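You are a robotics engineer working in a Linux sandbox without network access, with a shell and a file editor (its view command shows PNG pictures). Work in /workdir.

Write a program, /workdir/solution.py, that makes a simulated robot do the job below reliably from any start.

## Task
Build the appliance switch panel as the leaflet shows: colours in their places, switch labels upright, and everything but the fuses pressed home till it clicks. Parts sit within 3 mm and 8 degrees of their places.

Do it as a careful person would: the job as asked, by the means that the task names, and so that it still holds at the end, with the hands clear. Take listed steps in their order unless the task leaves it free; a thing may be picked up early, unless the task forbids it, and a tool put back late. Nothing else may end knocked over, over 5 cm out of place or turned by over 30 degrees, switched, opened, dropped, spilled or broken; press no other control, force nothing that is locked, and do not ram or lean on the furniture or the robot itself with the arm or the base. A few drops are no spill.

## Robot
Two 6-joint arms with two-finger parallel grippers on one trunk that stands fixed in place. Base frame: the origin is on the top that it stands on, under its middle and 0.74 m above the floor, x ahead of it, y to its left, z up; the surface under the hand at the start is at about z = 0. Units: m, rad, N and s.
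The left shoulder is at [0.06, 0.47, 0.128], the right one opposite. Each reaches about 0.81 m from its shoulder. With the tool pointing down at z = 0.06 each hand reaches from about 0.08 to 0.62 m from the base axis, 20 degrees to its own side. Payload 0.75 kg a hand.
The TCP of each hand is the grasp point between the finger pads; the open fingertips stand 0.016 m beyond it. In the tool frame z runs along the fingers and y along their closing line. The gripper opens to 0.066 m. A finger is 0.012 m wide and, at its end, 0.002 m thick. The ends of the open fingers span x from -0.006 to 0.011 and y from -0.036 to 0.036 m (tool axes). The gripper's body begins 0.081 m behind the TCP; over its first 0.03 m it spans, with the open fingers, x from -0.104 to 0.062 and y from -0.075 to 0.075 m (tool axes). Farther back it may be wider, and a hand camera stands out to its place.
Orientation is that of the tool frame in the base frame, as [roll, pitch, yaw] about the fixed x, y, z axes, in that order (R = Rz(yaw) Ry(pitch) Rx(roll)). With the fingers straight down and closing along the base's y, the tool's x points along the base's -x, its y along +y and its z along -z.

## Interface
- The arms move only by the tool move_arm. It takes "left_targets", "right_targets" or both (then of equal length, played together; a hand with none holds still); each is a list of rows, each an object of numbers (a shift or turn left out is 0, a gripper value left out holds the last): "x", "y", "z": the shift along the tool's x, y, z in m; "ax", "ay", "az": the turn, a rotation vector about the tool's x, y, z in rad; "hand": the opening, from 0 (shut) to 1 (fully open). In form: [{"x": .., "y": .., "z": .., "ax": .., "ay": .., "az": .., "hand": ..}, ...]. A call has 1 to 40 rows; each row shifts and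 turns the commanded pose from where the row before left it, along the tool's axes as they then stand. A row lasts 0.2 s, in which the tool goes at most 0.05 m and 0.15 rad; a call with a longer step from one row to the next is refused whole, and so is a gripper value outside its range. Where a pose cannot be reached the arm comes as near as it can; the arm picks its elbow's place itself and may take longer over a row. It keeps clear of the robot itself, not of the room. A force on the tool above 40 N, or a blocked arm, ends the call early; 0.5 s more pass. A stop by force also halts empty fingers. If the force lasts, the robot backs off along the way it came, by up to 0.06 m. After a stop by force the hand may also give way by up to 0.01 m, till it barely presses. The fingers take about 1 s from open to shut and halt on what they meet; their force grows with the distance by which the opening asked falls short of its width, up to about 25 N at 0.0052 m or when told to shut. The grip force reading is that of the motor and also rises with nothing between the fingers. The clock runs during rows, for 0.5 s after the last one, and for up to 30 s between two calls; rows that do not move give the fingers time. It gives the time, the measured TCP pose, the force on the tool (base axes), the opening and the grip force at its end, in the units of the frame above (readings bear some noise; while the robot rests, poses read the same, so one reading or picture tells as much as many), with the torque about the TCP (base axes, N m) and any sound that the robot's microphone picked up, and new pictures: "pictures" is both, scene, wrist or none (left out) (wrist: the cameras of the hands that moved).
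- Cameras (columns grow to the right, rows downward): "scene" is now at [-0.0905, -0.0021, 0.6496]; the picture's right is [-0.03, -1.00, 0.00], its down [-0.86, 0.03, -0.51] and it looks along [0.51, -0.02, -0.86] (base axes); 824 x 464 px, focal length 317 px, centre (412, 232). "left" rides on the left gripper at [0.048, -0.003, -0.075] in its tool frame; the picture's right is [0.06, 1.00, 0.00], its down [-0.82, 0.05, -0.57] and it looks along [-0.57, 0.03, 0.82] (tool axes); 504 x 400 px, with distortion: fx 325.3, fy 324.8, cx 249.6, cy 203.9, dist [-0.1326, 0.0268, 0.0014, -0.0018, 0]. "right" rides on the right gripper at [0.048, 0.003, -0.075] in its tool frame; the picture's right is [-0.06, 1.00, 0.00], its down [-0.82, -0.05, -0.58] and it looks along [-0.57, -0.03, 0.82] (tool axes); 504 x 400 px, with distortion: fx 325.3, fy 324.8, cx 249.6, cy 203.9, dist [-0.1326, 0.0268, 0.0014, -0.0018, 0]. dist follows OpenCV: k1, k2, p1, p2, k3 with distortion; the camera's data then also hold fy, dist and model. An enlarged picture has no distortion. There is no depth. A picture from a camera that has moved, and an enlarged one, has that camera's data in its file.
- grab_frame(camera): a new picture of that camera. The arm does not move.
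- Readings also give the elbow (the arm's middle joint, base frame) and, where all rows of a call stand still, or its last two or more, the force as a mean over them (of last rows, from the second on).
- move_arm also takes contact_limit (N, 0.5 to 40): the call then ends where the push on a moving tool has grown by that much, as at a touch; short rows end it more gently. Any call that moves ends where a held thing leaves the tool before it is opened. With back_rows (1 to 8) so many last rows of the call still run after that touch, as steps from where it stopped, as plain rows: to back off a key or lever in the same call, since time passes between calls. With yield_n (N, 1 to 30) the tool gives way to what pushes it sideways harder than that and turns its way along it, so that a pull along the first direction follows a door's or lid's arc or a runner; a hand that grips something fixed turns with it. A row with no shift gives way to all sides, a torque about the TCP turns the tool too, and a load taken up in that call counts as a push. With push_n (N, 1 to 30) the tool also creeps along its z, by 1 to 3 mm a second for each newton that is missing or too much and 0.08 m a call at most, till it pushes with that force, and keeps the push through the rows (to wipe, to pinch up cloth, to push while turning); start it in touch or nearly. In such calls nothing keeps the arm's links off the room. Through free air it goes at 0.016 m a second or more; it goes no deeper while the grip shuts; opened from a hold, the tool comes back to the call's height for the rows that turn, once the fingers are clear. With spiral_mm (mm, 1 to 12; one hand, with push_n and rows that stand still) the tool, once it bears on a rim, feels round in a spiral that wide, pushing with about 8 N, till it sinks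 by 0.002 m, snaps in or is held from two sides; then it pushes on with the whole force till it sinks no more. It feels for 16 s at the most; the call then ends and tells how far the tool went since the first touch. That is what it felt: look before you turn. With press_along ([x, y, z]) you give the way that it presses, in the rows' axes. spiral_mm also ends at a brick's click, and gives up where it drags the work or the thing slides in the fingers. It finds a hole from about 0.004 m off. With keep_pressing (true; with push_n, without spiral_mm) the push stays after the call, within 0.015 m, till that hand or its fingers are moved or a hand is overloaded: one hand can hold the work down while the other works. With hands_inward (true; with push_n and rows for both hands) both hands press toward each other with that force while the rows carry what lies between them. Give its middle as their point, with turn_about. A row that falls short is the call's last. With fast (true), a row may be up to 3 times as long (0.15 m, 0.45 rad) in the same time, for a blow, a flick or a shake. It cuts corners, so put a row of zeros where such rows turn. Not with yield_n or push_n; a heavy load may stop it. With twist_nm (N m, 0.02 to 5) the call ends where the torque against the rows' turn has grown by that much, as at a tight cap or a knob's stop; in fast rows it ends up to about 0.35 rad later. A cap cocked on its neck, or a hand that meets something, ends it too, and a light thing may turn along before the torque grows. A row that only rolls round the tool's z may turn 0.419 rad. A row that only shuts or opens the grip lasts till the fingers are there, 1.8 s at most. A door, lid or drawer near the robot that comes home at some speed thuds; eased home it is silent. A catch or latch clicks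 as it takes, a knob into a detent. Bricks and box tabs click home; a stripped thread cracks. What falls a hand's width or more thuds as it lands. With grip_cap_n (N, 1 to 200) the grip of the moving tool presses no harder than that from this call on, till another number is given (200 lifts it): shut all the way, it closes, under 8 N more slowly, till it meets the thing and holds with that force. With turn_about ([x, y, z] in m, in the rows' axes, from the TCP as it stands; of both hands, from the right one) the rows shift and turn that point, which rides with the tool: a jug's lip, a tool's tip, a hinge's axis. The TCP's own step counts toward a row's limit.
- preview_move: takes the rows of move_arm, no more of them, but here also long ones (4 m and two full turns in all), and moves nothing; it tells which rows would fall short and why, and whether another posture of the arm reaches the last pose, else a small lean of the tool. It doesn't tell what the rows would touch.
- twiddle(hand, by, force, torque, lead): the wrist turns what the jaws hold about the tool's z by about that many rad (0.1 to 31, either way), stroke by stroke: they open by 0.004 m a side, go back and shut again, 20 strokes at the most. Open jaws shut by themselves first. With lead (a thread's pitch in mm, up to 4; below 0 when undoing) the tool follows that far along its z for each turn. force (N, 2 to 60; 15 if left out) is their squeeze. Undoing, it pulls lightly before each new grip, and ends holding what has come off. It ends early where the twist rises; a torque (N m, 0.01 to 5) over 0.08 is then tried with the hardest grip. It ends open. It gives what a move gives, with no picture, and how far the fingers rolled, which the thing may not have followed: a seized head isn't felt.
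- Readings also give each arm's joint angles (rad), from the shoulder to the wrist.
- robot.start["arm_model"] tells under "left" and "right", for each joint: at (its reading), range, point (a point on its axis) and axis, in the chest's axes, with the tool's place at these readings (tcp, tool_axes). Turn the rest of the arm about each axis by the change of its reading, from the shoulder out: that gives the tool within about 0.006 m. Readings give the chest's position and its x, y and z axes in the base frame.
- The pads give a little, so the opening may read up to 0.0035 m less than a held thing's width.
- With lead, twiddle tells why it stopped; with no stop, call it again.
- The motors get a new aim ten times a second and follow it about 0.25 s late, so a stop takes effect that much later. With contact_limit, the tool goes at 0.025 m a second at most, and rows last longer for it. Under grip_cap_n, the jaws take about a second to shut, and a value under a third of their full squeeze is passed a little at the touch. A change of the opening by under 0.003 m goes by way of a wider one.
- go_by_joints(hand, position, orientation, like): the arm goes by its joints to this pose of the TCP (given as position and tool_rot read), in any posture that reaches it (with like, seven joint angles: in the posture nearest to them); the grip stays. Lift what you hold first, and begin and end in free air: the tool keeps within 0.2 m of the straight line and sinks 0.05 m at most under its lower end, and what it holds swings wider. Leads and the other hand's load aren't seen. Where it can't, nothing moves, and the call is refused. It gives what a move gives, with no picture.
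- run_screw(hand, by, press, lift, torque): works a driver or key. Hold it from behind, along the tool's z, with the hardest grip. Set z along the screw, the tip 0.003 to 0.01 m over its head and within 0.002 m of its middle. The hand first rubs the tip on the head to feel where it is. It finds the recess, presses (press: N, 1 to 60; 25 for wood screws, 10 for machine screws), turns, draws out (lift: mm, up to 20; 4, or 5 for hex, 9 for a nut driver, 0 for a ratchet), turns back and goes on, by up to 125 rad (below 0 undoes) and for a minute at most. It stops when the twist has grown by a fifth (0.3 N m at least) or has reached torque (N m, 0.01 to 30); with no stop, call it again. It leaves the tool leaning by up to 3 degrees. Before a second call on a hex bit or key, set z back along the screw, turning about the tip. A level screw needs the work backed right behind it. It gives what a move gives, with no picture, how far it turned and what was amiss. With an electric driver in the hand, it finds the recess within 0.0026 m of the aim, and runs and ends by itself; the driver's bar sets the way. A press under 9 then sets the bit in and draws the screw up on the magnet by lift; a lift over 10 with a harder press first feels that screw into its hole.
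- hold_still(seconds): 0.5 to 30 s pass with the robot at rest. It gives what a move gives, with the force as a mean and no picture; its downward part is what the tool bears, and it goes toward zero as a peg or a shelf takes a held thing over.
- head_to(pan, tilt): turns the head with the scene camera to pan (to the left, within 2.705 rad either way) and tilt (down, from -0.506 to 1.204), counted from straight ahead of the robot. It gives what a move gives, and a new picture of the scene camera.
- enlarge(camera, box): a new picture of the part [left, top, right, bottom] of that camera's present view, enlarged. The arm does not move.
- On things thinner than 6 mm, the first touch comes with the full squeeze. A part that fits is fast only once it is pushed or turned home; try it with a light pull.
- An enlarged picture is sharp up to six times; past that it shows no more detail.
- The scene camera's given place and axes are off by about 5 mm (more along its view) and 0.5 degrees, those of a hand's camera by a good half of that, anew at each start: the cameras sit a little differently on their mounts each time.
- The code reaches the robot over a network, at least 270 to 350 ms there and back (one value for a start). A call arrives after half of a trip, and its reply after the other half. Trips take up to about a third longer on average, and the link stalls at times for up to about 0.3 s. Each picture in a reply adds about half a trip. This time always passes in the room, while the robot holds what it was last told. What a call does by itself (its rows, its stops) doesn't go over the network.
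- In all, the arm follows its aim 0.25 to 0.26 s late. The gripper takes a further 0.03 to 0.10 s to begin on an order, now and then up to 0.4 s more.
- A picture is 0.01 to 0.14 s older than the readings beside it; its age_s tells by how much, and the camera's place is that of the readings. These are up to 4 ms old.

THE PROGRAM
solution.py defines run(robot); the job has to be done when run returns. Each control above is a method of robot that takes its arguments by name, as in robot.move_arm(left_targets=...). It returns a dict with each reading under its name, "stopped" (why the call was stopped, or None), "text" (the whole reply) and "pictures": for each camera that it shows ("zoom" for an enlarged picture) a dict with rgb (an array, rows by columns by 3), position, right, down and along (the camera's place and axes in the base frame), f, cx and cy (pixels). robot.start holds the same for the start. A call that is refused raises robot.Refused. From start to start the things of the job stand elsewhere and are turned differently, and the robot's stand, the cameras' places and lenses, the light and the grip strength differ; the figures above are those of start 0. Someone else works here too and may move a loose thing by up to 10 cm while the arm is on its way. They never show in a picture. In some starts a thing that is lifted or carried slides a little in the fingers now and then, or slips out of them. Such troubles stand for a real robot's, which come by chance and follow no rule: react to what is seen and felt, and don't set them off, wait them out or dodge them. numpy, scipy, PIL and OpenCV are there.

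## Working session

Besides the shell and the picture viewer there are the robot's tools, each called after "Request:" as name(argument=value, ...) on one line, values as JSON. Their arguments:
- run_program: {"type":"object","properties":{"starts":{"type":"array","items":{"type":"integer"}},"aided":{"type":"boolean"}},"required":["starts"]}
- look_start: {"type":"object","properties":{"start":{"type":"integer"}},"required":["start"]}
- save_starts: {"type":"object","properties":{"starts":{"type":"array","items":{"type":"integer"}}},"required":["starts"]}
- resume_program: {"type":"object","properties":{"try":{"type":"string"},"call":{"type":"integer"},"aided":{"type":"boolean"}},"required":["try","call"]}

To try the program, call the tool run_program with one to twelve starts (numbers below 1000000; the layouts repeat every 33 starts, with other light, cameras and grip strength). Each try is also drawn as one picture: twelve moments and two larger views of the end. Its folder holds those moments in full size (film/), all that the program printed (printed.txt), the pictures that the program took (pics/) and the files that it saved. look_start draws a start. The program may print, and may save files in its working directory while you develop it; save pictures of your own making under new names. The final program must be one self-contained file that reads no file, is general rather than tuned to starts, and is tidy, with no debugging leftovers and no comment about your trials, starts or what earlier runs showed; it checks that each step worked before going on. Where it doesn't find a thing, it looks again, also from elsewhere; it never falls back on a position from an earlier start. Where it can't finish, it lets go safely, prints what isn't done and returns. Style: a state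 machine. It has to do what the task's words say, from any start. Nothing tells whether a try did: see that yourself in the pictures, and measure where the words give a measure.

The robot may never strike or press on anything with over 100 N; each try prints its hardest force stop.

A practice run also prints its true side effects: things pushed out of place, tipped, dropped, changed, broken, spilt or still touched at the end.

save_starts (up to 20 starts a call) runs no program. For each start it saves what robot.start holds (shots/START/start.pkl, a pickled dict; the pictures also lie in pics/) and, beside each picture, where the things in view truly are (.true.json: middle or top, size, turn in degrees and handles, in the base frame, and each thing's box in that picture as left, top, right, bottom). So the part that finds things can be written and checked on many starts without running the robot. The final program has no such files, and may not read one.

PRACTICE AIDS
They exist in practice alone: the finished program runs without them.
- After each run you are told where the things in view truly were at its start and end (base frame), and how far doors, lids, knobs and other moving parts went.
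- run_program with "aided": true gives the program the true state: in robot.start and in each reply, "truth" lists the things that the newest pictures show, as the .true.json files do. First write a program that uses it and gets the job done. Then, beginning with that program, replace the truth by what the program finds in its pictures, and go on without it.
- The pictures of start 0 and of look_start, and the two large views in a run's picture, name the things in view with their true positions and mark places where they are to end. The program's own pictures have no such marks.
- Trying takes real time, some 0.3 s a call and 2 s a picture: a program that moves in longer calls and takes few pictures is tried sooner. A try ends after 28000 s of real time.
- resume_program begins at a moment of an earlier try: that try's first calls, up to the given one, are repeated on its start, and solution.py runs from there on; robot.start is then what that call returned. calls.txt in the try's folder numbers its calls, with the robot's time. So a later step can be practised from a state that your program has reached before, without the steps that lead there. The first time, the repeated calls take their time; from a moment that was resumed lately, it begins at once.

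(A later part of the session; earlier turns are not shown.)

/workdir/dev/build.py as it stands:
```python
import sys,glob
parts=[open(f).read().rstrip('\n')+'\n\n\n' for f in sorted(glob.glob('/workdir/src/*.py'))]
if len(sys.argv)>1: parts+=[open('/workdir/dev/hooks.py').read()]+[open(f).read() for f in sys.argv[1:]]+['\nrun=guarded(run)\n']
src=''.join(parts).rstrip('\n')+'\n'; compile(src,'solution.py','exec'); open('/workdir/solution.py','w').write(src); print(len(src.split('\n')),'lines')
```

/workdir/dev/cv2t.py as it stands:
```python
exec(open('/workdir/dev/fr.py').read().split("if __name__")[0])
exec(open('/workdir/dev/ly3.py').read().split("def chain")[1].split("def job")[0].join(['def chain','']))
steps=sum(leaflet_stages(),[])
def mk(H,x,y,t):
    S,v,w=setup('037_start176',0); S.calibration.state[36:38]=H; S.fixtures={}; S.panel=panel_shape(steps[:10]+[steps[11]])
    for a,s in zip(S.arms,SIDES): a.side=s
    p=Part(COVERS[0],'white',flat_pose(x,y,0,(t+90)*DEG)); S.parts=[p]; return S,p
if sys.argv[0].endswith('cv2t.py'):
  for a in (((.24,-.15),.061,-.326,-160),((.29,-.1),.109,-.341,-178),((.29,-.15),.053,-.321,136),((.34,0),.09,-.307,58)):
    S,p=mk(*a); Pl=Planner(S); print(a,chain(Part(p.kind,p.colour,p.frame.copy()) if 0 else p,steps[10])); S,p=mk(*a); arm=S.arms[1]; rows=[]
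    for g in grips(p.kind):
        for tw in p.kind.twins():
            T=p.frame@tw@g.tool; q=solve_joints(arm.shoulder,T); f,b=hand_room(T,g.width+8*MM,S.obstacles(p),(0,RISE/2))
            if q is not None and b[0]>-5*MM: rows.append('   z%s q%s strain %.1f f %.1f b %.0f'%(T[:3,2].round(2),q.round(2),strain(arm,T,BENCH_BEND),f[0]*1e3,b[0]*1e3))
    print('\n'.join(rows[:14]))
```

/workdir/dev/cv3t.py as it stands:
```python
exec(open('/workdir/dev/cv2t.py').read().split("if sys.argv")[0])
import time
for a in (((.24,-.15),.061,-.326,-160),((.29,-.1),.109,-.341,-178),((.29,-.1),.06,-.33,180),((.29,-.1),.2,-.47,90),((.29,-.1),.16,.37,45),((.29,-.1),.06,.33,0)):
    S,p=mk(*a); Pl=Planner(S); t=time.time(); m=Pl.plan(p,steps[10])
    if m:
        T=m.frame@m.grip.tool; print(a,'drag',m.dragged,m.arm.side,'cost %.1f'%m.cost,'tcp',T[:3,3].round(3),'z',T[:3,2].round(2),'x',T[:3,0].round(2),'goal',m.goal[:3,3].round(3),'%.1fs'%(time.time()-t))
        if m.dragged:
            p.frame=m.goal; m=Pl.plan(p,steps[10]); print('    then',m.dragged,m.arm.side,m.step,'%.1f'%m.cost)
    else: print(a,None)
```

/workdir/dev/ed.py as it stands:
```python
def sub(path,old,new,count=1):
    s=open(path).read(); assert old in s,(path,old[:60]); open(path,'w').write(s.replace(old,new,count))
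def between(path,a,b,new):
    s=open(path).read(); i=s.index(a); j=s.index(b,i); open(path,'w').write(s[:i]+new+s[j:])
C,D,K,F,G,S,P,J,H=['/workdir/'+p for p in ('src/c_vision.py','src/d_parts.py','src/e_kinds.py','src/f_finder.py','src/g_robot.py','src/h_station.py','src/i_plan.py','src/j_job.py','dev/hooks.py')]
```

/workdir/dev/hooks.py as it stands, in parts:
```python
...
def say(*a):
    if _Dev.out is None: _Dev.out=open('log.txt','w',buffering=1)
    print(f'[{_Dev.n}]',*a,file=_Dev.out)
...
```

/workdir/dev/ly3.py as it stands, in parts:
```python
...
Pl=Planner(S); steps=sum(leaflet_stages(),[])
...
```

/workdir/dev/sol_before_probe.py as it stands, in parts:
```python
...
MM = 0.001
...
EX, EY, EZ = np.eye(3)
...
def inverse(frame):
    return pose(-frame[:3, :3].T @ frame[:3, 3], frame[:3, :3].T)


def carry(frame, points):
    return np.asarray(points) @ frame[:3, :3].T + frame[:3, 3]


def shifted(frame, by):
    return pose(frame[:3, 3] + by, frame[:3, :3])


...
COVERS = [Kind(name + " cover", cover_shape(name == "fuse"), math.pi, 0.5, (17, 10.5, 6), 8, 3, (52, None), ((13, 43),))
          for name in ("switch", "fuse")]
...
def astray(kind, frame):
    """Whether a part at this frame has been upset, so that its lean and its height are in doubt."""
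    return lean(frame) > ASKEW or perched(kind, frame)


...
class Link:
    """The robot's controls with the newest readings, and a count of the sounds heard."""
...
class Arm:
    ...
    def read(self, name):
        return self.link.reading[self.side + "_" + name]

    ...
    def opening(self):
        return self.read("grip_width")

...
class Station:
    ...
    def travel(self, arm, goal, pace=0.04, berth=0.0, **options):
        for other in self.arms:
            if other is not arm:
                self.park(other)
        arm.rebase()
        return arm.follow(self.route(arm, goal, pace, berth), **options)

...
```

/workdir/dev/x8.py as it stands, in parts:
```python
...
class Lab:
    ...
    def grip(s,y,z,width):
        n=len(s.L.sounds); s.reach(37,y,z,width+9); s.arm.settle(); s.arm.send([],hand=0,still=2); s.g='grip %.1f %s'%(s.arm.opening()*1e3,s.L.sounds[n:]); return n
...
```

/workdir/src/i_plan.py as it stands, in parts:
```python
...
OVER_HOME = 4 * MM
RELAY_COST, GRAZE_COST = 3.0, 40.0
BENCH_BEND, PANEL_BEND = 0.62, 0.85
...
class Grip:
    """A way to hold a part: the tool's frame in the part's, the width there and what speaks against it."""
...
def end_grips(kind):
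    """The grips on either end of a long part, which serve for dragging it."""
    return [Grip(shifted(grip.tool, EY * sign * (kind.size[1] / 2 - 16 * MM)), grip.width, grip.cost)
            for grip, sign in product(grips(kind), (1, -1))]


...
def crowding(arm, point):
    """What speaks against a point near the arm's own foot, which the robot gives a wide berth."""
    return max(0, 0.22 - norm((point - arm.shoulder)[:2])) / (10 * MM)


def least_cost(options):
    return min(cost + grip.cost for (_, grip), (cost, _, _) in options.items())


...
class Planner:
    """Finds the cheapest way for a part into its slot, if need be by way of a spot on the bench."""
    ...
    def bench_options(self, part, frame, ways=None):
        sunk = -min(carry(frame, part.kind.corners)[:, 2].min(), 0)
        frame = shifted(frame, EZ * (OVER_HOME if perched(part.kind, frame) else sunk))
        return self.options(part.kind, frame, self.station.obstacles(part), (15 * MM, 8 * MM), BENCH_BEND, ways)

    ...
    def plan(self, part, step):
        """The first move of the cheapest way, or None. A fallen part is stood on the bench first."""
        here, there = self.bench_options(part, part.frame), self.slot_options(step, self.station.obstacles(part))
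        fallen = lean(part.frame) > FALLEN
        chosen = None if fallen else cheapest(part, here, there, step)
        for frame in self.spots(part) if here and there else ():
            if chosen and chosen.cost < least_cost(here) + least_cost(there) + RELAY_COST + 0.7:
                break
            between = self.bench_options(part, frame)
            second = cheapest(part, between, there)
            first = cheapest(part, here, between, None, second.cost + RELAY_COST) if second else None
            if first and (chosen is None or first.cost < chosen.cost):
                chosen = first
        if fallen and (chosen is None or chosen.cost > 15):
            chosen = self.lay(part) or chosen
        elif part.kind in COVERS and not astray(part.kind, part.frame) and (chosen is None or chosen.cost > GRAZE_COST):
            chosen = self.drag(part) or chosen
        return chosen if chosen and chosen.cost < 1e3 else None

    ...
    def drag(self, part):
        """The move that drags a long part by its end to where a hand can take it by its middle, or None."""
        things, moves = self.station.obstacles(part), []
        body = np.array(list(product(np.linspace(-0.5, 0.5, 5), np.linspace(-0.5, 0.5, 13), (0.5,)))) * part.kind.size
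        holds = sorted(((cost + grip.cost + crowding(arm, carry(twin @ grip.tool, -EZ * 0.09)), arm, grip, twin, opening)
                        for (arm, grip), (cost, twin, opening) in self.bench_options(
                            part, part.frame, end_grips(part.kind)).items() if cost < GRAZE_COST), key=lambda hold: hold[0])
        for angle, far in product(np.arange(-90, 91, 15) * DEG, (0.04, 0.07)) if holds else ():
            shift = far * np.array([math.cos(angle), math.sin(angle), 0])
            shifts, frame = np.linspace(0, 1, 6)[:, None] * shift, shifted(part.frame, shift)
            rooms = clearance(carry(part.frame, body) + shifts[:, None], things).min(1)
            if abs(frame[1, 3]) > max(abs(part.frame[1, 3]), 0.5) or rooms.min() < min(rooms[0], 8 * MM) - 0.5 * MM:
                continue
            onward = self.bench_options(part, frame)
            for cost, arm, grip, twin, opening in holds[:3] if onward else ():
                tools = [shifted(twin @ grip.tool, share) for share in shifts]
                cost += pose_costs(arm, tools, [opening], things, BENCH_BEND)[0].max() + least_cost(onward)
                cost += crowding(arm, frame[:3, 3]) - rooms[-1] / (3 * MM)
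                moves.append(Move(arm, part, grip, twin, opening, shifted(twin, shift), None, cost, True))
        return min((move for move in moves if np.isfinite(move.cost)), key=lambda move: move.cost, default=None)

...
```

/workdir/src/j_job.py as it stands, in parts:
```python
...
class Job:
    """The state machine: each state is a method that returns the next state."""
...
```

```bash
cd /workdir; diff src_039/f_finder.py src/f_finder.py; grep -n "def rest_poses" -A32 src/f_finder.py; grep -n "def anyhow" -A28 src/f_finder.py; grep -n "def survey" -A62 src/h_station.py
```

```text
17c17
<     return carry(frame, kind.corners)[:, 2].min() > 2 * RACK_TOP * MM
---
>     return bool(carry(frame, kind.corners)[:, 2].min() > 2 * RACK_TOP * MM)
45a46
>     if upset and on_panel and not kind.long:
47c48
<                   for angle, roll in product((25, 55, 120) * on_panel, kind.turns(90 * DEG))]
---
>                   for angle, roll in product((25, 55, 120), kind.turns(90 * DEG))]
36:def rest_poses(kind, upset, on_panel):
37-    """The ways in which a part may rest; one that has been upset may lean on something, lie on a side or on its head."""
38-    poses = [np.eye(4)] + [pose(EZ * RACK_TOP * MM)] * (kind in YOKES and not on_panel)
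39-    if upset:
40-        poses.append(pose(EZ * 2 * MM, turn(EY * 1.1 * ASKEW)))
41-    if upset and kind.long:
42-        poses += [resting(kind, turn(axis * angle * DEG)) for axis, angle in product((EX, EY), (-18, 18))]
43-    elif upset:
44-        poses += [lying(kind, turn(EZ * roll) @ EX) for roll in kind.turns(22.5 * DEG)]
45-        poses += [resting(kind, turn(EX * math.pi))] * (kind is not FUSE)
46-    if upset and on_panel and not kind.long:
47-        poses += [resting(kind, turn(EY * angle * DEG) @ turn(EZ * roll))
48-                  for angle, roll in product((25, 55, 120), kind.turns(90 * DEG))]
49-    return poses
50-
51-
52-class Finder:
53-    """Finds parts in one view by their colour against the table's, and by their edges."""
54-
55-    def __init__(self, view, panel, fixtures, hiding):
56-        self.view, self.panel, self.blockers = view, panel, [(shape, frame, 1 * MM) for shape, frame in hiding]
57-        width, height = view.size
58-        grid = np.mgrid[0:height + 8:8, 0:width + 8:8][::-1].transpose(1, 2, 0)
59-        bench = on_bench(view.on_level(grid.reshape(-1, 2), 0.0)).reshape(grid.shape[:2])
60-        self.hidden = view.outline(hiding, 2)
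61-        self.free = bench.repeat(8, 0).repeat(8, 1)[:height, :width] & ~view.outline(fixtures, 3) & ~grown(self.hidden, 1)
62-        logs = np.log(view.soft + 6)
63-        sample = logs[::3, ::3][self.free[::3, ::3]] if self.free[::3, ::3].sum() > 300 else logs.reshape(-1, 3)
64-        self.light = logs[..., 1] - np.median(sample[:, 1])
65-        self.chroma = logs[..., ::2] - logs[..., 1:2] - np.median(sample[:, ::2] - sample[:, 1:2], axis=0)
66-        self.tint = np.argmin([((self.chroma - np.float32(tint)) ** 2).sum(2) for tint in TINTS.values()], axis=0)
67-        self.tint[(self.tint == TINT["table"]) & (self.light < -1.1)] = TINT["plain"]
68-        bright = (self.tint == TINT["brown"]) & (self.light > -0.15)
174:    def anyhow(self, kind, colour, pixels, reach, upset, on_panel=False):
175-        """The best part that rests, in whatever way, where these pixels show it."""
176-        parts = []
177-        for rest in rest_poses(kind, upset, on_panel):
178-            rest = shifted(rest, EZ * self.ground(pixels.mean(0), carry(rest, kind.centre)[2])) if on_panel else rest
179-            spots = self.view.on_level(pixels, carry(rest, kind.centre)[2])
180-            x, y, _ = spots.mean(0)
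181-            level = kind.long or abs(rest[2, 2]) > 0.99
182-            yaws = kind.turns(5 * DEG if kind.long else 15 * DEG) if level else np.arange(0, 360, 10) * DEG
183-            starts = [flat_pose(x, y, 0, yaw) @ rest for yaw in yaws]
184-            parts.append(self.fit(kind, colour, starts, reach + np.ptp(spots, axis=0).max() / 4))
185-        return max(parts, key=lambda part: part.score - 0.05 * (lean(part.frame) > ASKEW)
186-                   - 0.1 * (abs(math.sin(2 * lean(part.frame))) > 0.65))
187-
188-    def explain(self, area, tint, pixels, wanted, upset):
189-        """The best of the wanted parts for a blob."""
190-        if tint in CIRCUITS:
191-            options = [(SWITCH, tint), (BARREL, tint)] if area > 150 else []
192-        else:
193-            options = [(FUSE, None)] if area < 1200 else []
194-            options += [(CAP, "black")] if 100 < area < 3000 and tint == "plain" else []
195-            options += [(kind, "grey" if kind in YOKES else "white") for kind in YOKES + COVERS
196-                        if 1500 < area < 25000 and tint == "plain"]
197-        parts = [self.anyhow(kind, colour, pixels, (16 if kind is FUSE else 6) * MM, kind in upset) for kind, colour in options
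198-                 if any(count > 0 and k in kind.alike() and colour in (c, None) for (k, c), count in wanted.items())]
199-        return max(parts, key=lambda part: part.score, default=None)
200-
201-    def find(self, known, wanted, upset):
202-        """The known parts that are still there or out of view, and those of the wanted that are new.
247:    def survey(self, wanted):
248-        """Looks over the bench with both arms out of the way, and over the panel for parts that have been lost."""
249-        for arm in self.arms:
250-            self.park(arm)
251-        finder = self.finder(self.bench_view(), self.arms[0].limbs() + self.arms[1].limbs())
252-        self.parts = finder.find(self.parts, wanted, self.upset)
253-        racked = [part.middle() for part in self.parts if part.kind in YOKES and part.middle()[2] > RACK_TOP * MM]
254-        if racked and "yoke rack" not in self.fixtures:
255-            self.fixtures["yoke rack"] = (yoke_rack_shape(), flat_pose(*np.mean(racked, axis=0)[:2]))
256-        finder.free &= ~finder.view.outline(self.fixtures.values(), 3)
257-        self.clutter = finder.clutter()
258-        missing = wanted - Counter((part.kind, part.colour) for part in self.parts)
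259-        lost = Counter({(kind, colour): count for (kind, colour), count in missing.items() if kind in self.upset})
260-        if self.earlier_panel is not self.panel:
261-            self.earlier, self.earlier_panel = finder.view, self.panel
262-        elif lost:
263-            self.parts += finder.find_perched(self.earlier, self.parts, lost)
264-
265-    def hand_survey(self, arm, view, spot, wanted):
266-        """Looks over the bench round a spot with a hand's camera."""
267-        finder = self.finder(view, [arm.jaws()])
268-        far = [part for part in self.parts if norm(part.middle() - spot) > 0.1]
269-        finder.free &= view.outline([(block_shape(220, 0, 45), pose(spot))])
270-        for part in far:
271-            finder.claim(part)
272-        near = [part for part in self.parts if part not in far]
273-        self.parts = far + finder.find(near, wanted - Counter((part.kind, part.colour) for part in far), self.upset)
```

```bash
cd /workdir; cat > dev/cv4t.py <<'E'
exec(open('/workdir/dev/cv2t.py').read().split("if sys.argv")[0])
for a in (((.24,-.15),.061,-.326,-160),((.29,-.1),.06,-.33,180)):
    S,p=mk(*a); Pl=Planner(S); print(a,'here',least_cost(Pl.bench_options(p,p.frame)) if Pl.bench_options(p,p.frame) else None)
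    H=sorted(((cost+g.cost+crowding(arm,carry(tw@g.tool,-EZ*.09)),cost,g.cost,tw@g.tool) for (arm,g),(cost,tw,o) in Pl.bench_options(p,p.frame,end_grips(p.kind)).items()),key=lambda h:h[0])
    for h in H[:7]: print('  %.1f %.1f %.1f'%h[:3],h[3][:3,3].round(3),h[3][:3,2].round(2),h[3][:3,0].round(2))
E
python3 dev/cv4t.py; grep -h "cover" runs/037_start170/log.txt | head -8 | cut -c1-200; grep -n "def fit" -A30 src/f_finder.py; grep -n "def rate\|def score" -A22 src/f_finder.py; sed -n 1,11p src/f_finder.py
```

```text
((0.24, -0.15), 0.061, -0.326, -160) here 7.482358718178194
  2.9 0.6 0.7 [ 0.121 -0.304  0.021] [-0.4  -0.14 -0.91] [ 0.85  0.31 -0.42]
  3.0 0.9 1.1 [ 0.122 -0.304  0.021] [-0.47 -0.17 -0.87] [ 0.81  0.3  -0.5 ]
  3.1 0.4 0.4 [ 0.12  -0.305  0.021] [-0.32 -0.12 -0.94] [ 0.88  0.32 -0.34]
  3.3 0.2 0.7 [ 0.126 -0.302  0.019] [-0.24 -0.09 -0.97] [-0.91 -0.33  0.26]
  3.5 0.4 0.2 [ 0.119 -0.305  0.021] [-0.24 -0.09 -0.97] [ 0.91  0.33 -0.26]
  3.5 0.1 0.4 [ 0.125 -0.303  0.019] [-0.16 -0.06 -0.98] [-0.93 -0.34  0.17]
  3.6 1.6 1.6 [ 0.124 -0.303  0.021] [-0.54 -0.2  -0.82] [ 0.77  0.28 -0.57]
((0.29, -0.1), 0.06, -0.33, 180) here None
  5.6 0.4 1.6 [-0.007 -0.33   0.021] [ 0.57 -0.   -0.82] [-0.82  0.   -0.57]
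  5.7 0.4 1.1 [-0.005 -0.33   0.021] [ 0.5  -0.   -0.87] [-0.87  0.   -0.5 ]
  5.7 0.4 2.1 [-0.008 -0.33   0.021] [ 0.64 -0.   -0.77] [-0.77  0.   -0.64]
  5.9 0.1 1.6 [ 0.131 -0.33   0.018] [-0.42  0.   -0.91] [-0.91  0.    0.42]
  5.9 0.5 0.7 [-0.004 -0.33   0.021] [ 0.42 -0.   -0.91] [-0.91  0.   -0.42]
  5.9 0.0 2.1 [ 0.132 -0.33   0.018] [-0.5   0.   -0.87] [-0.87  0.    0.5 ]
  6.1 0.0 2.8 [-0.013 -0.33   0.017] [ 0.57 -0.   -0.82] [ 0.82 -0.    0.57]
[518] plan > approach == white switch cover -> white switch cover | right tilt 5 yaw -35>89 open 66 cost 0.2 at [ 330. -281.    2.] elb 2.16 1.65 
[520]   fit switch cover white 0.96 [-0.  -1.1 -0.7 -0.2 -0.5 -0.2]
[520]   fit fuse cover white 0.61 [ 0.1 -1.2 -0.6 -0.1 -0.4 -0.1]
[521]   fit switch cover white 0.95 [ 0.1 -0.2 -0.1  0.  -0.1 -0. ]
[521]   fit fuse cover white 0.60 [-0.1 -0.1 -0.1 -0.  -0.3 -0. ]
[551]   ## push switch cover 0.0 r tilt 4 elb 1.62 owed 1 steps 9 S1P0 push 7.5
[562] plan > approach == white fuse cover -> white fuse cover | right tilt -5 yaw -86>89 open 66 cost 0.5 at [ 189. -568.    0.] elb 2.67 1.26 
[563] plan > approach == white fuse cover -> white fuse cover | right tilt 10 yaw 94>89 open 66 cost 0.7 at [ 189. -568.    0.] elb 2.65 1.50 
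123:    def fit(self, kind, colour, starts, reach, lift=1 * MM, tip=0.3 * DEG):
124-        """The best part near these frames; reach, lift and tip tell how far off they may be."""
125-        if astray(kind, starts[0]):
126-            lift, tip = 4 * MM, (10 if perched(kind, starts[0]) else 6) * DEG
127-        middle = carry(starts[0], kind.centre)
128-        scale = self.view.scale(middle)
129-        view, window = self.view.crop(self.view.project(middle)[0], (norm(kind.size) * 0.7 + reach) * scale + 12)
130-        tried = sorted(((*slide(view, kind.shape, start, self.blockers, max(reach * scale, 4)), start)
131-                        for start in starts), key=lambda t: -t[0])
132-        parts = []
133-        for _, slid, start in tried[:3]:
134-            middle = carry(start, kind.centre)
135-            frame = shifted(start, view.on_level(view.project(carry(slid, kind.centre)), middle[2])[0] - middle)
136-            fit = refine([view], kind.shape, frame, belief((0.02, 0.02, lift), (tip, tip, 10 * DEG)), None, self.blockers)
137-            parts.append(self.judge(kind, colour, fit, view, window))
138-        return max(parts, key=lambda part: part.score)
139-
140-    def claim(self, part):
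141-        self.free &= ~self.view.outline([(part.kind.shape, part.frame)], 3)
142-
143-    def patches(self, mask):
144-        """The area in square mm and the pixels of each larger patch of a mask."""
145-        count, labels, stats, middles = cv2.connectedComponentsWithStats(grown(grown(mask, -1), 1).astype(np.uint8))
146-        for k in range(1, count):
147-            left, top, width, height, size = stats[k]
148-            area = size / self.view.scale(self.view.on_level(middles[k], 0.02)[0]) ** 2 / MM ** 2
149-            if area > 25:
150-                rows, columns = np.nonzero(labels[top:top + height, left:left + width] == k)
151-                yield area, np.column_stack([columns + left, rows + top])
152-
153-    def blobs(self):
# ---------------------------------------------------------------- finding loose parts in a picture

TINTS = {"table": (0, 0), "plain": (-0.19, 0.28), "blue": (-0.61, 0.73), "green": (-0.85, -0.27),
         "yellow": (0.0, -1.0), "orange": (0.58, -0.58), "red": (0.9, 0.07), "brown": (0.19, -0.1)}
TINT = {name: index for index, name in enumerate(TINTS)}
BENCH = np.array([(-0.03, -0.70), (0.76, 0.58)])
GOOD = 0.6
ASKEW, FALLEN = 3 * DEG, 45 * DEG


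def on_bench(points):
```

```bash
cd /workdir; python3 - <<'E'
exec(open('/workdir/dev/ed.py').read())
sub(P,'''    """The grips on either end of a long part, which serve for dragging it."""
    return [Grip(shifted(grip.tool, EY * sign * (kind.size[1] / 2 - 16 * MM)), grip.width, grip.cost)
''','''    """The grips on an end of a long part, which serve for dragging it; the camera had better look along the part."""
    return [Grip(shifted(grip.tool, EY * sign * (kind.size[1] / 2 - 16 * MM)), grip.width, grip.cost + 4 * (sign > 0))
''')
sub(P,'''        elif part.kind in COVERS and not astray(part.kind, part.frame) and (chosen is None or chosen.cost > GRAZE_COST):
            chosen = self.drag(part) or chosen
''','''        elif part.kind in COVERS and not astray(part.kind, part.frame) and (not here or least_cost(here) > CRAMPED):
            chosen = min(filter(None, (chosen, self.drag(part))), key=lambda move: move.cost, default=None)
''')
sub(P,"RELAY_COST, GRAZE_COST = 3.0, 40.0","RELAY_COST, CRAMPED, GRAZE_COST = 3.0, 6.0, 40.0")
sub(P,"cost += crowding(arm, frame[:3, 3]) - rooms[-1] / (3 * MM)","cost += crowding(arm, frame[:3, 3]) + max(0, 11 * MM - rooms[-1]) / (3 * MM)")
E
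python3 dev/cv3t.py
cat > dev/cov.py <<'E'
class _Late(BaseException): pass
_c2=Link.call
def _tcall(self,control,**kw):
    if self.reading['time']>420: raise _Late()
    return _c2(self,control,**kw)
Link.call=_tcall
_init=Job.__init__
def _hinit(self,robot):
    _init(self,robot); first=[s for s in self.stages[3] if s.kind is COVERS[0]]
    self.stages=[first]+[[s for s in sum(self.stages,[]) if s not in first]]
Job.__init__=_hinit
def _stop(self):
    say('## held, lifted', self.link.reading['time']); m=self.move; S=self.station
    S.travel(m.arm,shifted(m.goal,EZ*0.04)@inverse(self.held),0.03,m.part.kind.berth,still=1,picture=True); say('## over slot, opening',m.arm.opening()); raise _Late()
Job.bring=_stop
_run0=run
def run(robot):
    try: _run0(robot)
    except _Late: print('DEV end')
E
python3 dev/build.py dev/cov.py
```

```text
((0.24, -0.15), 0.061, -0.326, -160) drag False right cost 10.8 tcp [ 0.072 -0.322  0.016] z [-0.6  -0.22 -0.77] x [-0.72 -0.26  0.64] goal [0.28  0.045 0.   ] 1.1s
((0.29, -0.1), 0.109, -0.341, -178) drag True right cost 4.6 tcp [ 0.174 -0.339  0.021] z [-0.5  -0.02 -0.87] x [ 0.87  0.03 -0.5 ] goal [ 0.144 -0.28   0.   ] 0.7s
    then False right white switch cover 0.3
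((0.29, -0.1), 0.06, -0.33, 180) drag True right cost 7.2 tcp [-0.007 -0.33   0.021] z [ 0.57 -0.   -0.82] x [-0.82  0.   -0.57] goal [ 0.06 -0.26  0.  ] 0.5s
    then False right white switch cover 0.3
((0.29, -0.1), 0.2, -0.47, 90) drag True right cost 7.2 tcp [ 0.2   -0.403  0.021] z [-0.   -0.57 -0.82] x [ 0.    0.82 -0.57] goal [ 0.27 -0.47  0.  ] 0.6s
    then False right white switch cover 0.3
((0.29, -0.1), 0.16, 0.37, 45) drag True left cost 6.9 tcp [0.207 0.417 0.021] z [-0.41 -0.41 -0.82] x [ 0.58  0.58 -0.57] goal [0.209 0.321 0.   ] 0.6s
    then False left white switch cover 1.2
((0.29, -0.1), 0.06, 0.33, 0) drag True left cost 7.2 tcp [-0.007  0.33   0.021] z [ 0.57 -0.   -0.82] x [-0.82  0.   -0.57] goal [0.06 0.26 0.  ] 0.4s
    then False left white switch cover 1.2
2702 lines
```

Request:
run_program(starts=[26,29])

```text
start 26: the program ran to its end; ended at 421 s after 94 calls; force stops 0; side effects: none; picture: runs/041_start26/film.png
truly, at the start (base frame, m): brown fuse middle [0.365, -0.062, 0.019], turned -119.0 degrees; black fuse middle [0.276, -0.498, 0.019], turned 0.0 degrees; brown fuse middle [0.337, -0.165, 0.019], turned -128.0 degrees; red fuse middle [0.417, -0.5, 0.019], turned 177.0 degrees; fuse yoke middle [0.265, 0.085, 0.018], turned -90.0 degrees; fuse cover middle [0.085, -0.138, 0.007], turned -63.0 degrees; switch yoke middle [0.185, 0.085, 0.018], turned -90.0 degrees; switch cover middle [0.061, -0.326, 0.007], turned -160.0 degrees; orange oven switch middle [0.501, 0.159, 0.02], turned 165.0 degrees; orange fuse barrel middle [0.29, 0.222, 0.021], turned -104.0 degrees; fuse cap middle [0.316, -0.542, 0.01], turned -26.0 degrees; blue fridge switch middle [0.216, 0.238, 0.02], turned -68.0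 degrees; blue fuse barrel middle [0.323, -0.028, 0.021], turned -1.0 degrees; fuse cap middle [0.438, -0.175, 0.01], turned -169.0 degrees; green washer switch middle [0.397, 0.109, 0.02], turned 89.0 degrees; green fuse barrel middle [0.24, 0.31, 0.021], turned 158.0 degrees
truly, at the end (base frame, m): brown fuse middle [0.365, -0.062, 0.019], turned -119.0 degrees; black fuse middle [0.276, -0.498, 0.019], turned 0.0 degrees; brown fuse middle [0.337, -0.165, 0.019], turned -128.0 degrees; red fuse middle [0.417, -0.5, 0.019], turned 177.0 degrees; fuse yoke middle [0.265, 0.085, 0.018], turned -90.0 degrees; fuse cover middle [0.085, -0.138, 0.007], turned -63.0 degrees; switch yoke middle [0.185, 0.085, 0.018], turned -90.0 degrees; switch cover middle [0.086, -0.421, 0.007], turned -158.0 degrees; orange oven switch middle [0.501, 0.159, 0.02], turned 165.0 degrees; orange fuse barrel middle [0.29, 0.222, 0.021], turned -104.0 degrees; fuse cap middle [0.316, -0.542, 0.01], turned -26.0 degrees; blue fridge switch middle [0.216, 0.238, 0.02], turned -68.0 degrees; blue fuse barrel middle [0.323, -0.028, 0.021], turned -1.0 degrees; fuse cap middle [0.438, -0.175, 0.01], turned -169.0 degrees; green washer switch middle [0.397, 0.109, 0.02], turned 89.0 degrees; green fuse barrel middle [0.24, 0.31, 0.021], turned 158.0 degrees
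DEV end

start 29: the program ran to its end; ended at 250 s after 66 calls; force stops 0; side effects: grid switch cover is still touched; picture: runs/041_start29/film.png
truly, at the start (base frame, m): brown fuse middle [0.489, -0.148, 0.019], turned 20.0 degrees; black fuse middle [0.509, -0.317, 0.019], turned 34.0 degrees; brown fuse middle [0.387, -0.127, 0.019], turned -26.0 degrees; red fuse middle [0.221, -0.433, 0.019], turned 171.0 degrees; fuse yoke middle [0.315, 0.135, 0.018], turned -90.0 degrees; fuse cover middle [0.239, -0.579, 0.007], turned 11.0 degrees; switch yoke middle [0.235, 0.135, 0.018], turned -90.0 degrees; switch cover middle [0.109, -0.341, 0.007], turned -178.0 degrees; orange oven switch middle [0.413, -0.033, 0.02], turned 13.0 degrees; orange fuse barrel middle [0.176, 0.022, 0.021], turned -22.0 degrees; fuse cap middle [0.545, -0.358, 0.01], turned 144.0 degrees; blue fridge switch middle [0.256, 0.401, 0.02], turned 17.0 degrees; blue fuse barrel middle [0.056, 0.318, 0.021], turned -173.0 degrees; fuse cap middle [0.467, -0.431, 0.01], turned 29.0 degrees; green washer switch middle [0.367, 0.297, 0.02], turned -96.0 degrees; green fuse barrel middle [0.278, 0.33, 0.021], turned 171.0 degrees
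truly, at the end (base frame, m): brown fuse middle [0.489, -0.148, 0.019], turned 20.0 degrees; brown fuse middle [0.387, -0.127, 0.019], turned -26.0 degrees; red fuse middle [0.221, -0.433, 0.019], turned 171.0 degrees; fuse yoke middle [0.315, 0.135, 0.018], turned -90.0 degrees; fuse cover middle [0.239, -0.579, 0.007], turned 11.0 degrees; switch yoke middle [0.235, 0.135, 0.018], turned -90.0 degrees; switch cover middle [0.253, -0.101, 0.103], turned -90.0 degrees; orange oven switch middle [0.413, -0.033, 0.02], turned 13.0 degrees; orange fuse barrel middle [0.176, 0.022, 0.021], turned -22.0 degrees; blue fridge switch middle [0.256, 0.401, 0.02], turned 17.0 degrees; blue fuse barrel middle [0.056, 0.318, 0.021], turned -173.0 degrees; fuse cap middle [0.467, -0.431, 0.01], turned 29.0 degrees; green washer switch middle [0.367, 0.297, 0.02], turned -96.0 degrees; green fuse barrel middle [0.278, 0.33, 0.021], turned 171.0 degrees; fuse cap middle [0.403, -0.518, 0.01], turned 15.0 degrees; yellow hood switch middle [0.399, 0.08, 0.02], turned 41.0 degrees
DEV end
```

```bash
cd /workdir; for s in 26 29; do echo == $s; grep -n "plan > " -A60 runs/041_start$s/log.txt | cut -c1-210 | head -60; done
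```

```text
== 26
3:[36] plan > approach == white switch cover -> white switch cover | right tilt 35 yaw -160>90 open 60 cost 3.8 at [  61. -324.    1.] elb 2.58 2.41 
4-[37]    !! right hand would fall short: row 22 (row 22: the arm would meet the robot's body; short by 0.032 m and 0.0 rad; no clear posture reaches the last pose from here; it does with the tool turned by [-0
5-[37] approach > plan  
6:[37] plan > approach == white switch cover -> white switch cover | right tilt -35 yaw 20>90 open 60 cost 9.7 at [  61. -324.    1.] elb 2.56 1.50 
7-[38]    !! right hand would fall short: row 27, 28, 29 (row 27: the arm would meet the robot's body; short by 0.012 m and 0.0 rad; no clear posture reaches the last pose from here; it does with the tool turne
8-[38] approach > plan  
9:[38] plan > approach == white switch cover -> bench [ 0.1 -0.3] | right tilt 25 yaw -160>-160 open 66 cost 15.1 at [  61. -324.    1.] elb 2.48 2.31 
10-[41]   fit switch cover white 0.00 [  3.6 -12.6   0.5  -0.    0.1   2.4]
11-[41]   fit fuse cover white 0.00 [12.5 -9.2  0.1 -0.  -0.   2.5]
12-[41] approach > withdraw  
13-[42] withdraw > audit  
14-[42] audit > survey  
15-[50] survey > search 19 parts, missing [('switch cover', 'white')], clutter [[670.0, 439.0], [627.0, -656.0], [150.0, -385.0], [378.0, 552.0]] (15s)
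16-[51]   fit barrel blue 0.77 [-0.2  0.1 -0.4  0.   0.  -0.1]
17-[51]   fit fuse brown 0.89 [ 0.3 -0.7 -0.   0.  -0.   0. ]
18-[51]   fit fuse brown 0.78 [ 0.  -0.7 -0.  -0.  -0.  -0.9]
19-[52]   fit cap black 0.87 [ 0.3 -0.9 -0.4  0.  -0.  -0. ]
20-[52]   fit fuse None 0.61 [-0.7 -1.5  0.  -0.  -0.   0. ]
21-[52] search > plan 19 parts, missing [('switch cover', 'white')], clutter [[670.0, 439.0], [627.0, -656.0], [150.0, -385.0], [378.0, 552.0]] 
22:[52] plan > search  
23-[53]   fit barrel blue 0.78 [ 0.6 -0.4 -0.4  0.   0.  -0.1]
24-[53]   fit fuse brown 0.87 [ 0.4 -0.7 -0.   0.  -0.   0. ]
25-[53]   fit fuse brown 0.78 [ 1.  1.  0.  0. -0. -1.]
26-[54]   fit cap black 0.89 [ 0.2  0.1 -0.5  0.  -0.   0. ]
27-[54]   fit fuse None 0.65 [-1.  -0.6  0.1 -0.   0.   0. ]
28-[58]   fit fuse cover white 0.98 [ 0.6  2.  -0.4  0.1  0.  -0.1]
29-[65]   fit fuse black 0.77 [-3.2  0.7 -0.2 -0.  -0.   0. ]
30-[69]   fit fuse yoke grey 0.92 [-1.7  0.3 -0.3  0.   0.  -0.3]
31-[69]   fit switch yoke grey 0.90 [-1.8  0.3 -0.2  0.  -0.  -0.2]
32-[70]   fit switch blue 0.72 [-3.6  1.4 -0.7  0.   0.  -0.4]
33-[70]   fit barrel orange 0.80 [-3.9  1.3 -0.4 -0.  -0.1  0.3]
34-[71]   fit barrel green 0.80 [-7.   1.9 -0.6 -0.  -0.   0.2]
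35-[74]   fit cap black 0.88 [-4.1 -0.3 -0.4 -0.  -0.  -0.2]
36-[74]   fit cap black 0.84 [-4.8  0.2  0.1  0.   0.  -1.5]
37-[75]   fit fuse red 0.73 [-2.8 -0.5 -0.  -0.  -0.   0.1]
38-[76]   fit cap black 0.88 [-1.1 -1.3 -0.3 -0.  -0.1  0. ]
39-[77]   fit fuse brown 0.92 [-0.2 -0.  -0.   0.   0.   0. ]
40-[77]   fit cap black 0.90 [ 1.1  0.5 -0.4 -0.  -0.   1.7]
41-[77]   fit fuse brown 0.79 [ 0.8  0.5  0.1  0.  -0.  -0.1]
42-[79]   fit switch green 0.74 [-2.3  1.8 -0.9 -0.2 -0.1 -0.6]
43-[79]   fit barrel blue 0.85 [-3.4  2.4 -0.2 -0.  -0.  -0.2]
44-[80]   fit barrel orange 0.46 [-1.4  0.8 -0.  -0.  -0.   1.2]
45-[80]   fit switch green 0.74 [-2.4  0.5 -0.2 -0.1 -0.1  0.9]
46-[84]   fit cap black 0.88 [ 0.9 -2.6 -0.5 -0.1 -0.  -0.7]
47-[87]   fit cap black 0.90 [-0.9 -2.2  0.  -0.  -0.   0.2]
48-[90]   fit switch yellow 0.67 [-6.   3.3 -0.4 -0.  -0.  -0.2]
49-[90]   fit switch orange 0.73 [-5.7  3.5 -1.1 -0.1 -0.1 -1.7]
== 29
8:[38] plan > approach == white switch cover -> white switch cover | right tilt -35 yaw 2>-90 open 60 cost 9.0 at [ 117. -340.    0.] elb 2.55 2.16 
9-[39]    !! right hand would fall short: row 21, 22, 23, 24 (row 21: the arm would meet the robot's body; short by 0.027 m and 0.0 rad; no clear posture reaches the last pose from here)
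10-[39] approach > plan  
11:[39] plan > approach == white switch cover -> bench [ 0.2 -0.3] | right tilt 30 yaw -178>-178 open 66 cost 3.3 at [ 117. -340.    0.] elb 2.42 2.18 
12-[42]   fit switch cover white 0.95 [ 0.3  0.6  0.5  0.1 -0.  -0. ]
13-[42]   fit fuse cover white 0.69 [ 0.2  0.6  0.5  0.1 -0.  -0. ]
14-[43]   fit switch cover white 0.94 [ 0.3  0.2 -0.2  0.  -0.  -0. ]
15-[43]   fit fuse cover white 0.68 [ 0.2  0.2 -0.2  0.  -0.  -0. ]
16-[43] approach > grasp  
17-[45]   creep [ 0.2 -0.4 -1.8]  > [ 0.  -0.4 -1.5] F [1. 1. 2.]
18-[47]   learn 0.93 0.93 [ 0.1 -0.1  0.5 -0.2  0.1  0.2] 590
19-[47] grasp > drag opening 51.3 held [ 0.9 -0.1  0.5 -0.2  0.3  0.2] 
20-[48] drag > withdraw  
21-[50] withdraw > audit  
22-[50] audit > survey  
23-[58] survey > plan 20 parts, missing [], clutter [[662.0, -619.0], [53.0, 9.0]] 
24:[58] plan > approach == white switch cover -> white switch cover | right tilt 5 yaw 2>90 open 66 cost 0.1 at [ 152. -279.    0.] elb 2.58 1.73 
25-[60]   fit switch cover white 0.95 [ 0.5  0.3 -0.4  0.2 -0.1 -0.2]
26-[60]   fit fuse cover white 0.61 [ 0.1  0.2 -0.5  0.2 -0.3 -0.1]
27-[61]   fit switch cover white 0.74 [ 0.4 -0.  -0.2  0.1 -0.1  0. ]
28-[61]   fit fuse cover white 0.47 [ 0.3 -0.  -0.2  0.2 -0.3 -0. ]
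29-[61] approach > grasp  
30-[64]   learn 0.88 0.88 [ 0.2 -0.  -0.1 -0.1  0.1 -0.4] 485
31-[65] grasp > _stop opening 51.5 held [ 0.1 -0.  -0.8 -0.1 -0.4 -0.4] 
32-[65] ## held, lifted 241.5
33-[66] ## over slot, opening 0.0515
```

```bash
cd /workdir; python3 dev/build.py; awk 'length>128' solution.py; python3 -m pyflakes solution.py 2>/dev/null | head; rm -rf src_042; cp -r src src_042; cp solution.py dev/clean_042.py; python3 - <<'E'
import glob
from PIL import Image
fs=sorted(glob.glob('/workdir/runs/041_start26/pics/*_right.png')); print([f[-13:] for f in fs][:40])
zs=sorted(glob.glob('/workdir/runs/041_start26/pics/*_zoom.png')); print([f[-12:] for f in zs])
E
```

```text
2554 lines
['000_right.png', '028_right.png', '029_right.png', '031_right.png', '032_right.png', '034_right.png', '035_right.png', '037_right.png', '038_right.png', '040_right.png', '041_right.png', '043_right.png', '058_right.png', '070_right.png', '072_right.png', '073_right.png', '074_right.png', '075_right.png', '078_right.png', '079_right.png', '081_right.png', '087_right.png', '088_right.png', '090_right.png', '091_right.png', '099_right.png', '100_right.png', '102_right.png', '103_right.png', '111_right.png', '112_right.png', '114_right.png', '115_right.png', '123_right.png']
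['008_zoom.png', '046_zoom.png', '047_zoom.png', '048_zoom.png', '049_zoom.png', '050_zoom.png', '051_zoom.png', '064_zoom.png', '065_zoom.png', '066_zoom.png', '067_zoom.png', '068_zoom.png', '069_zoom.png']
```

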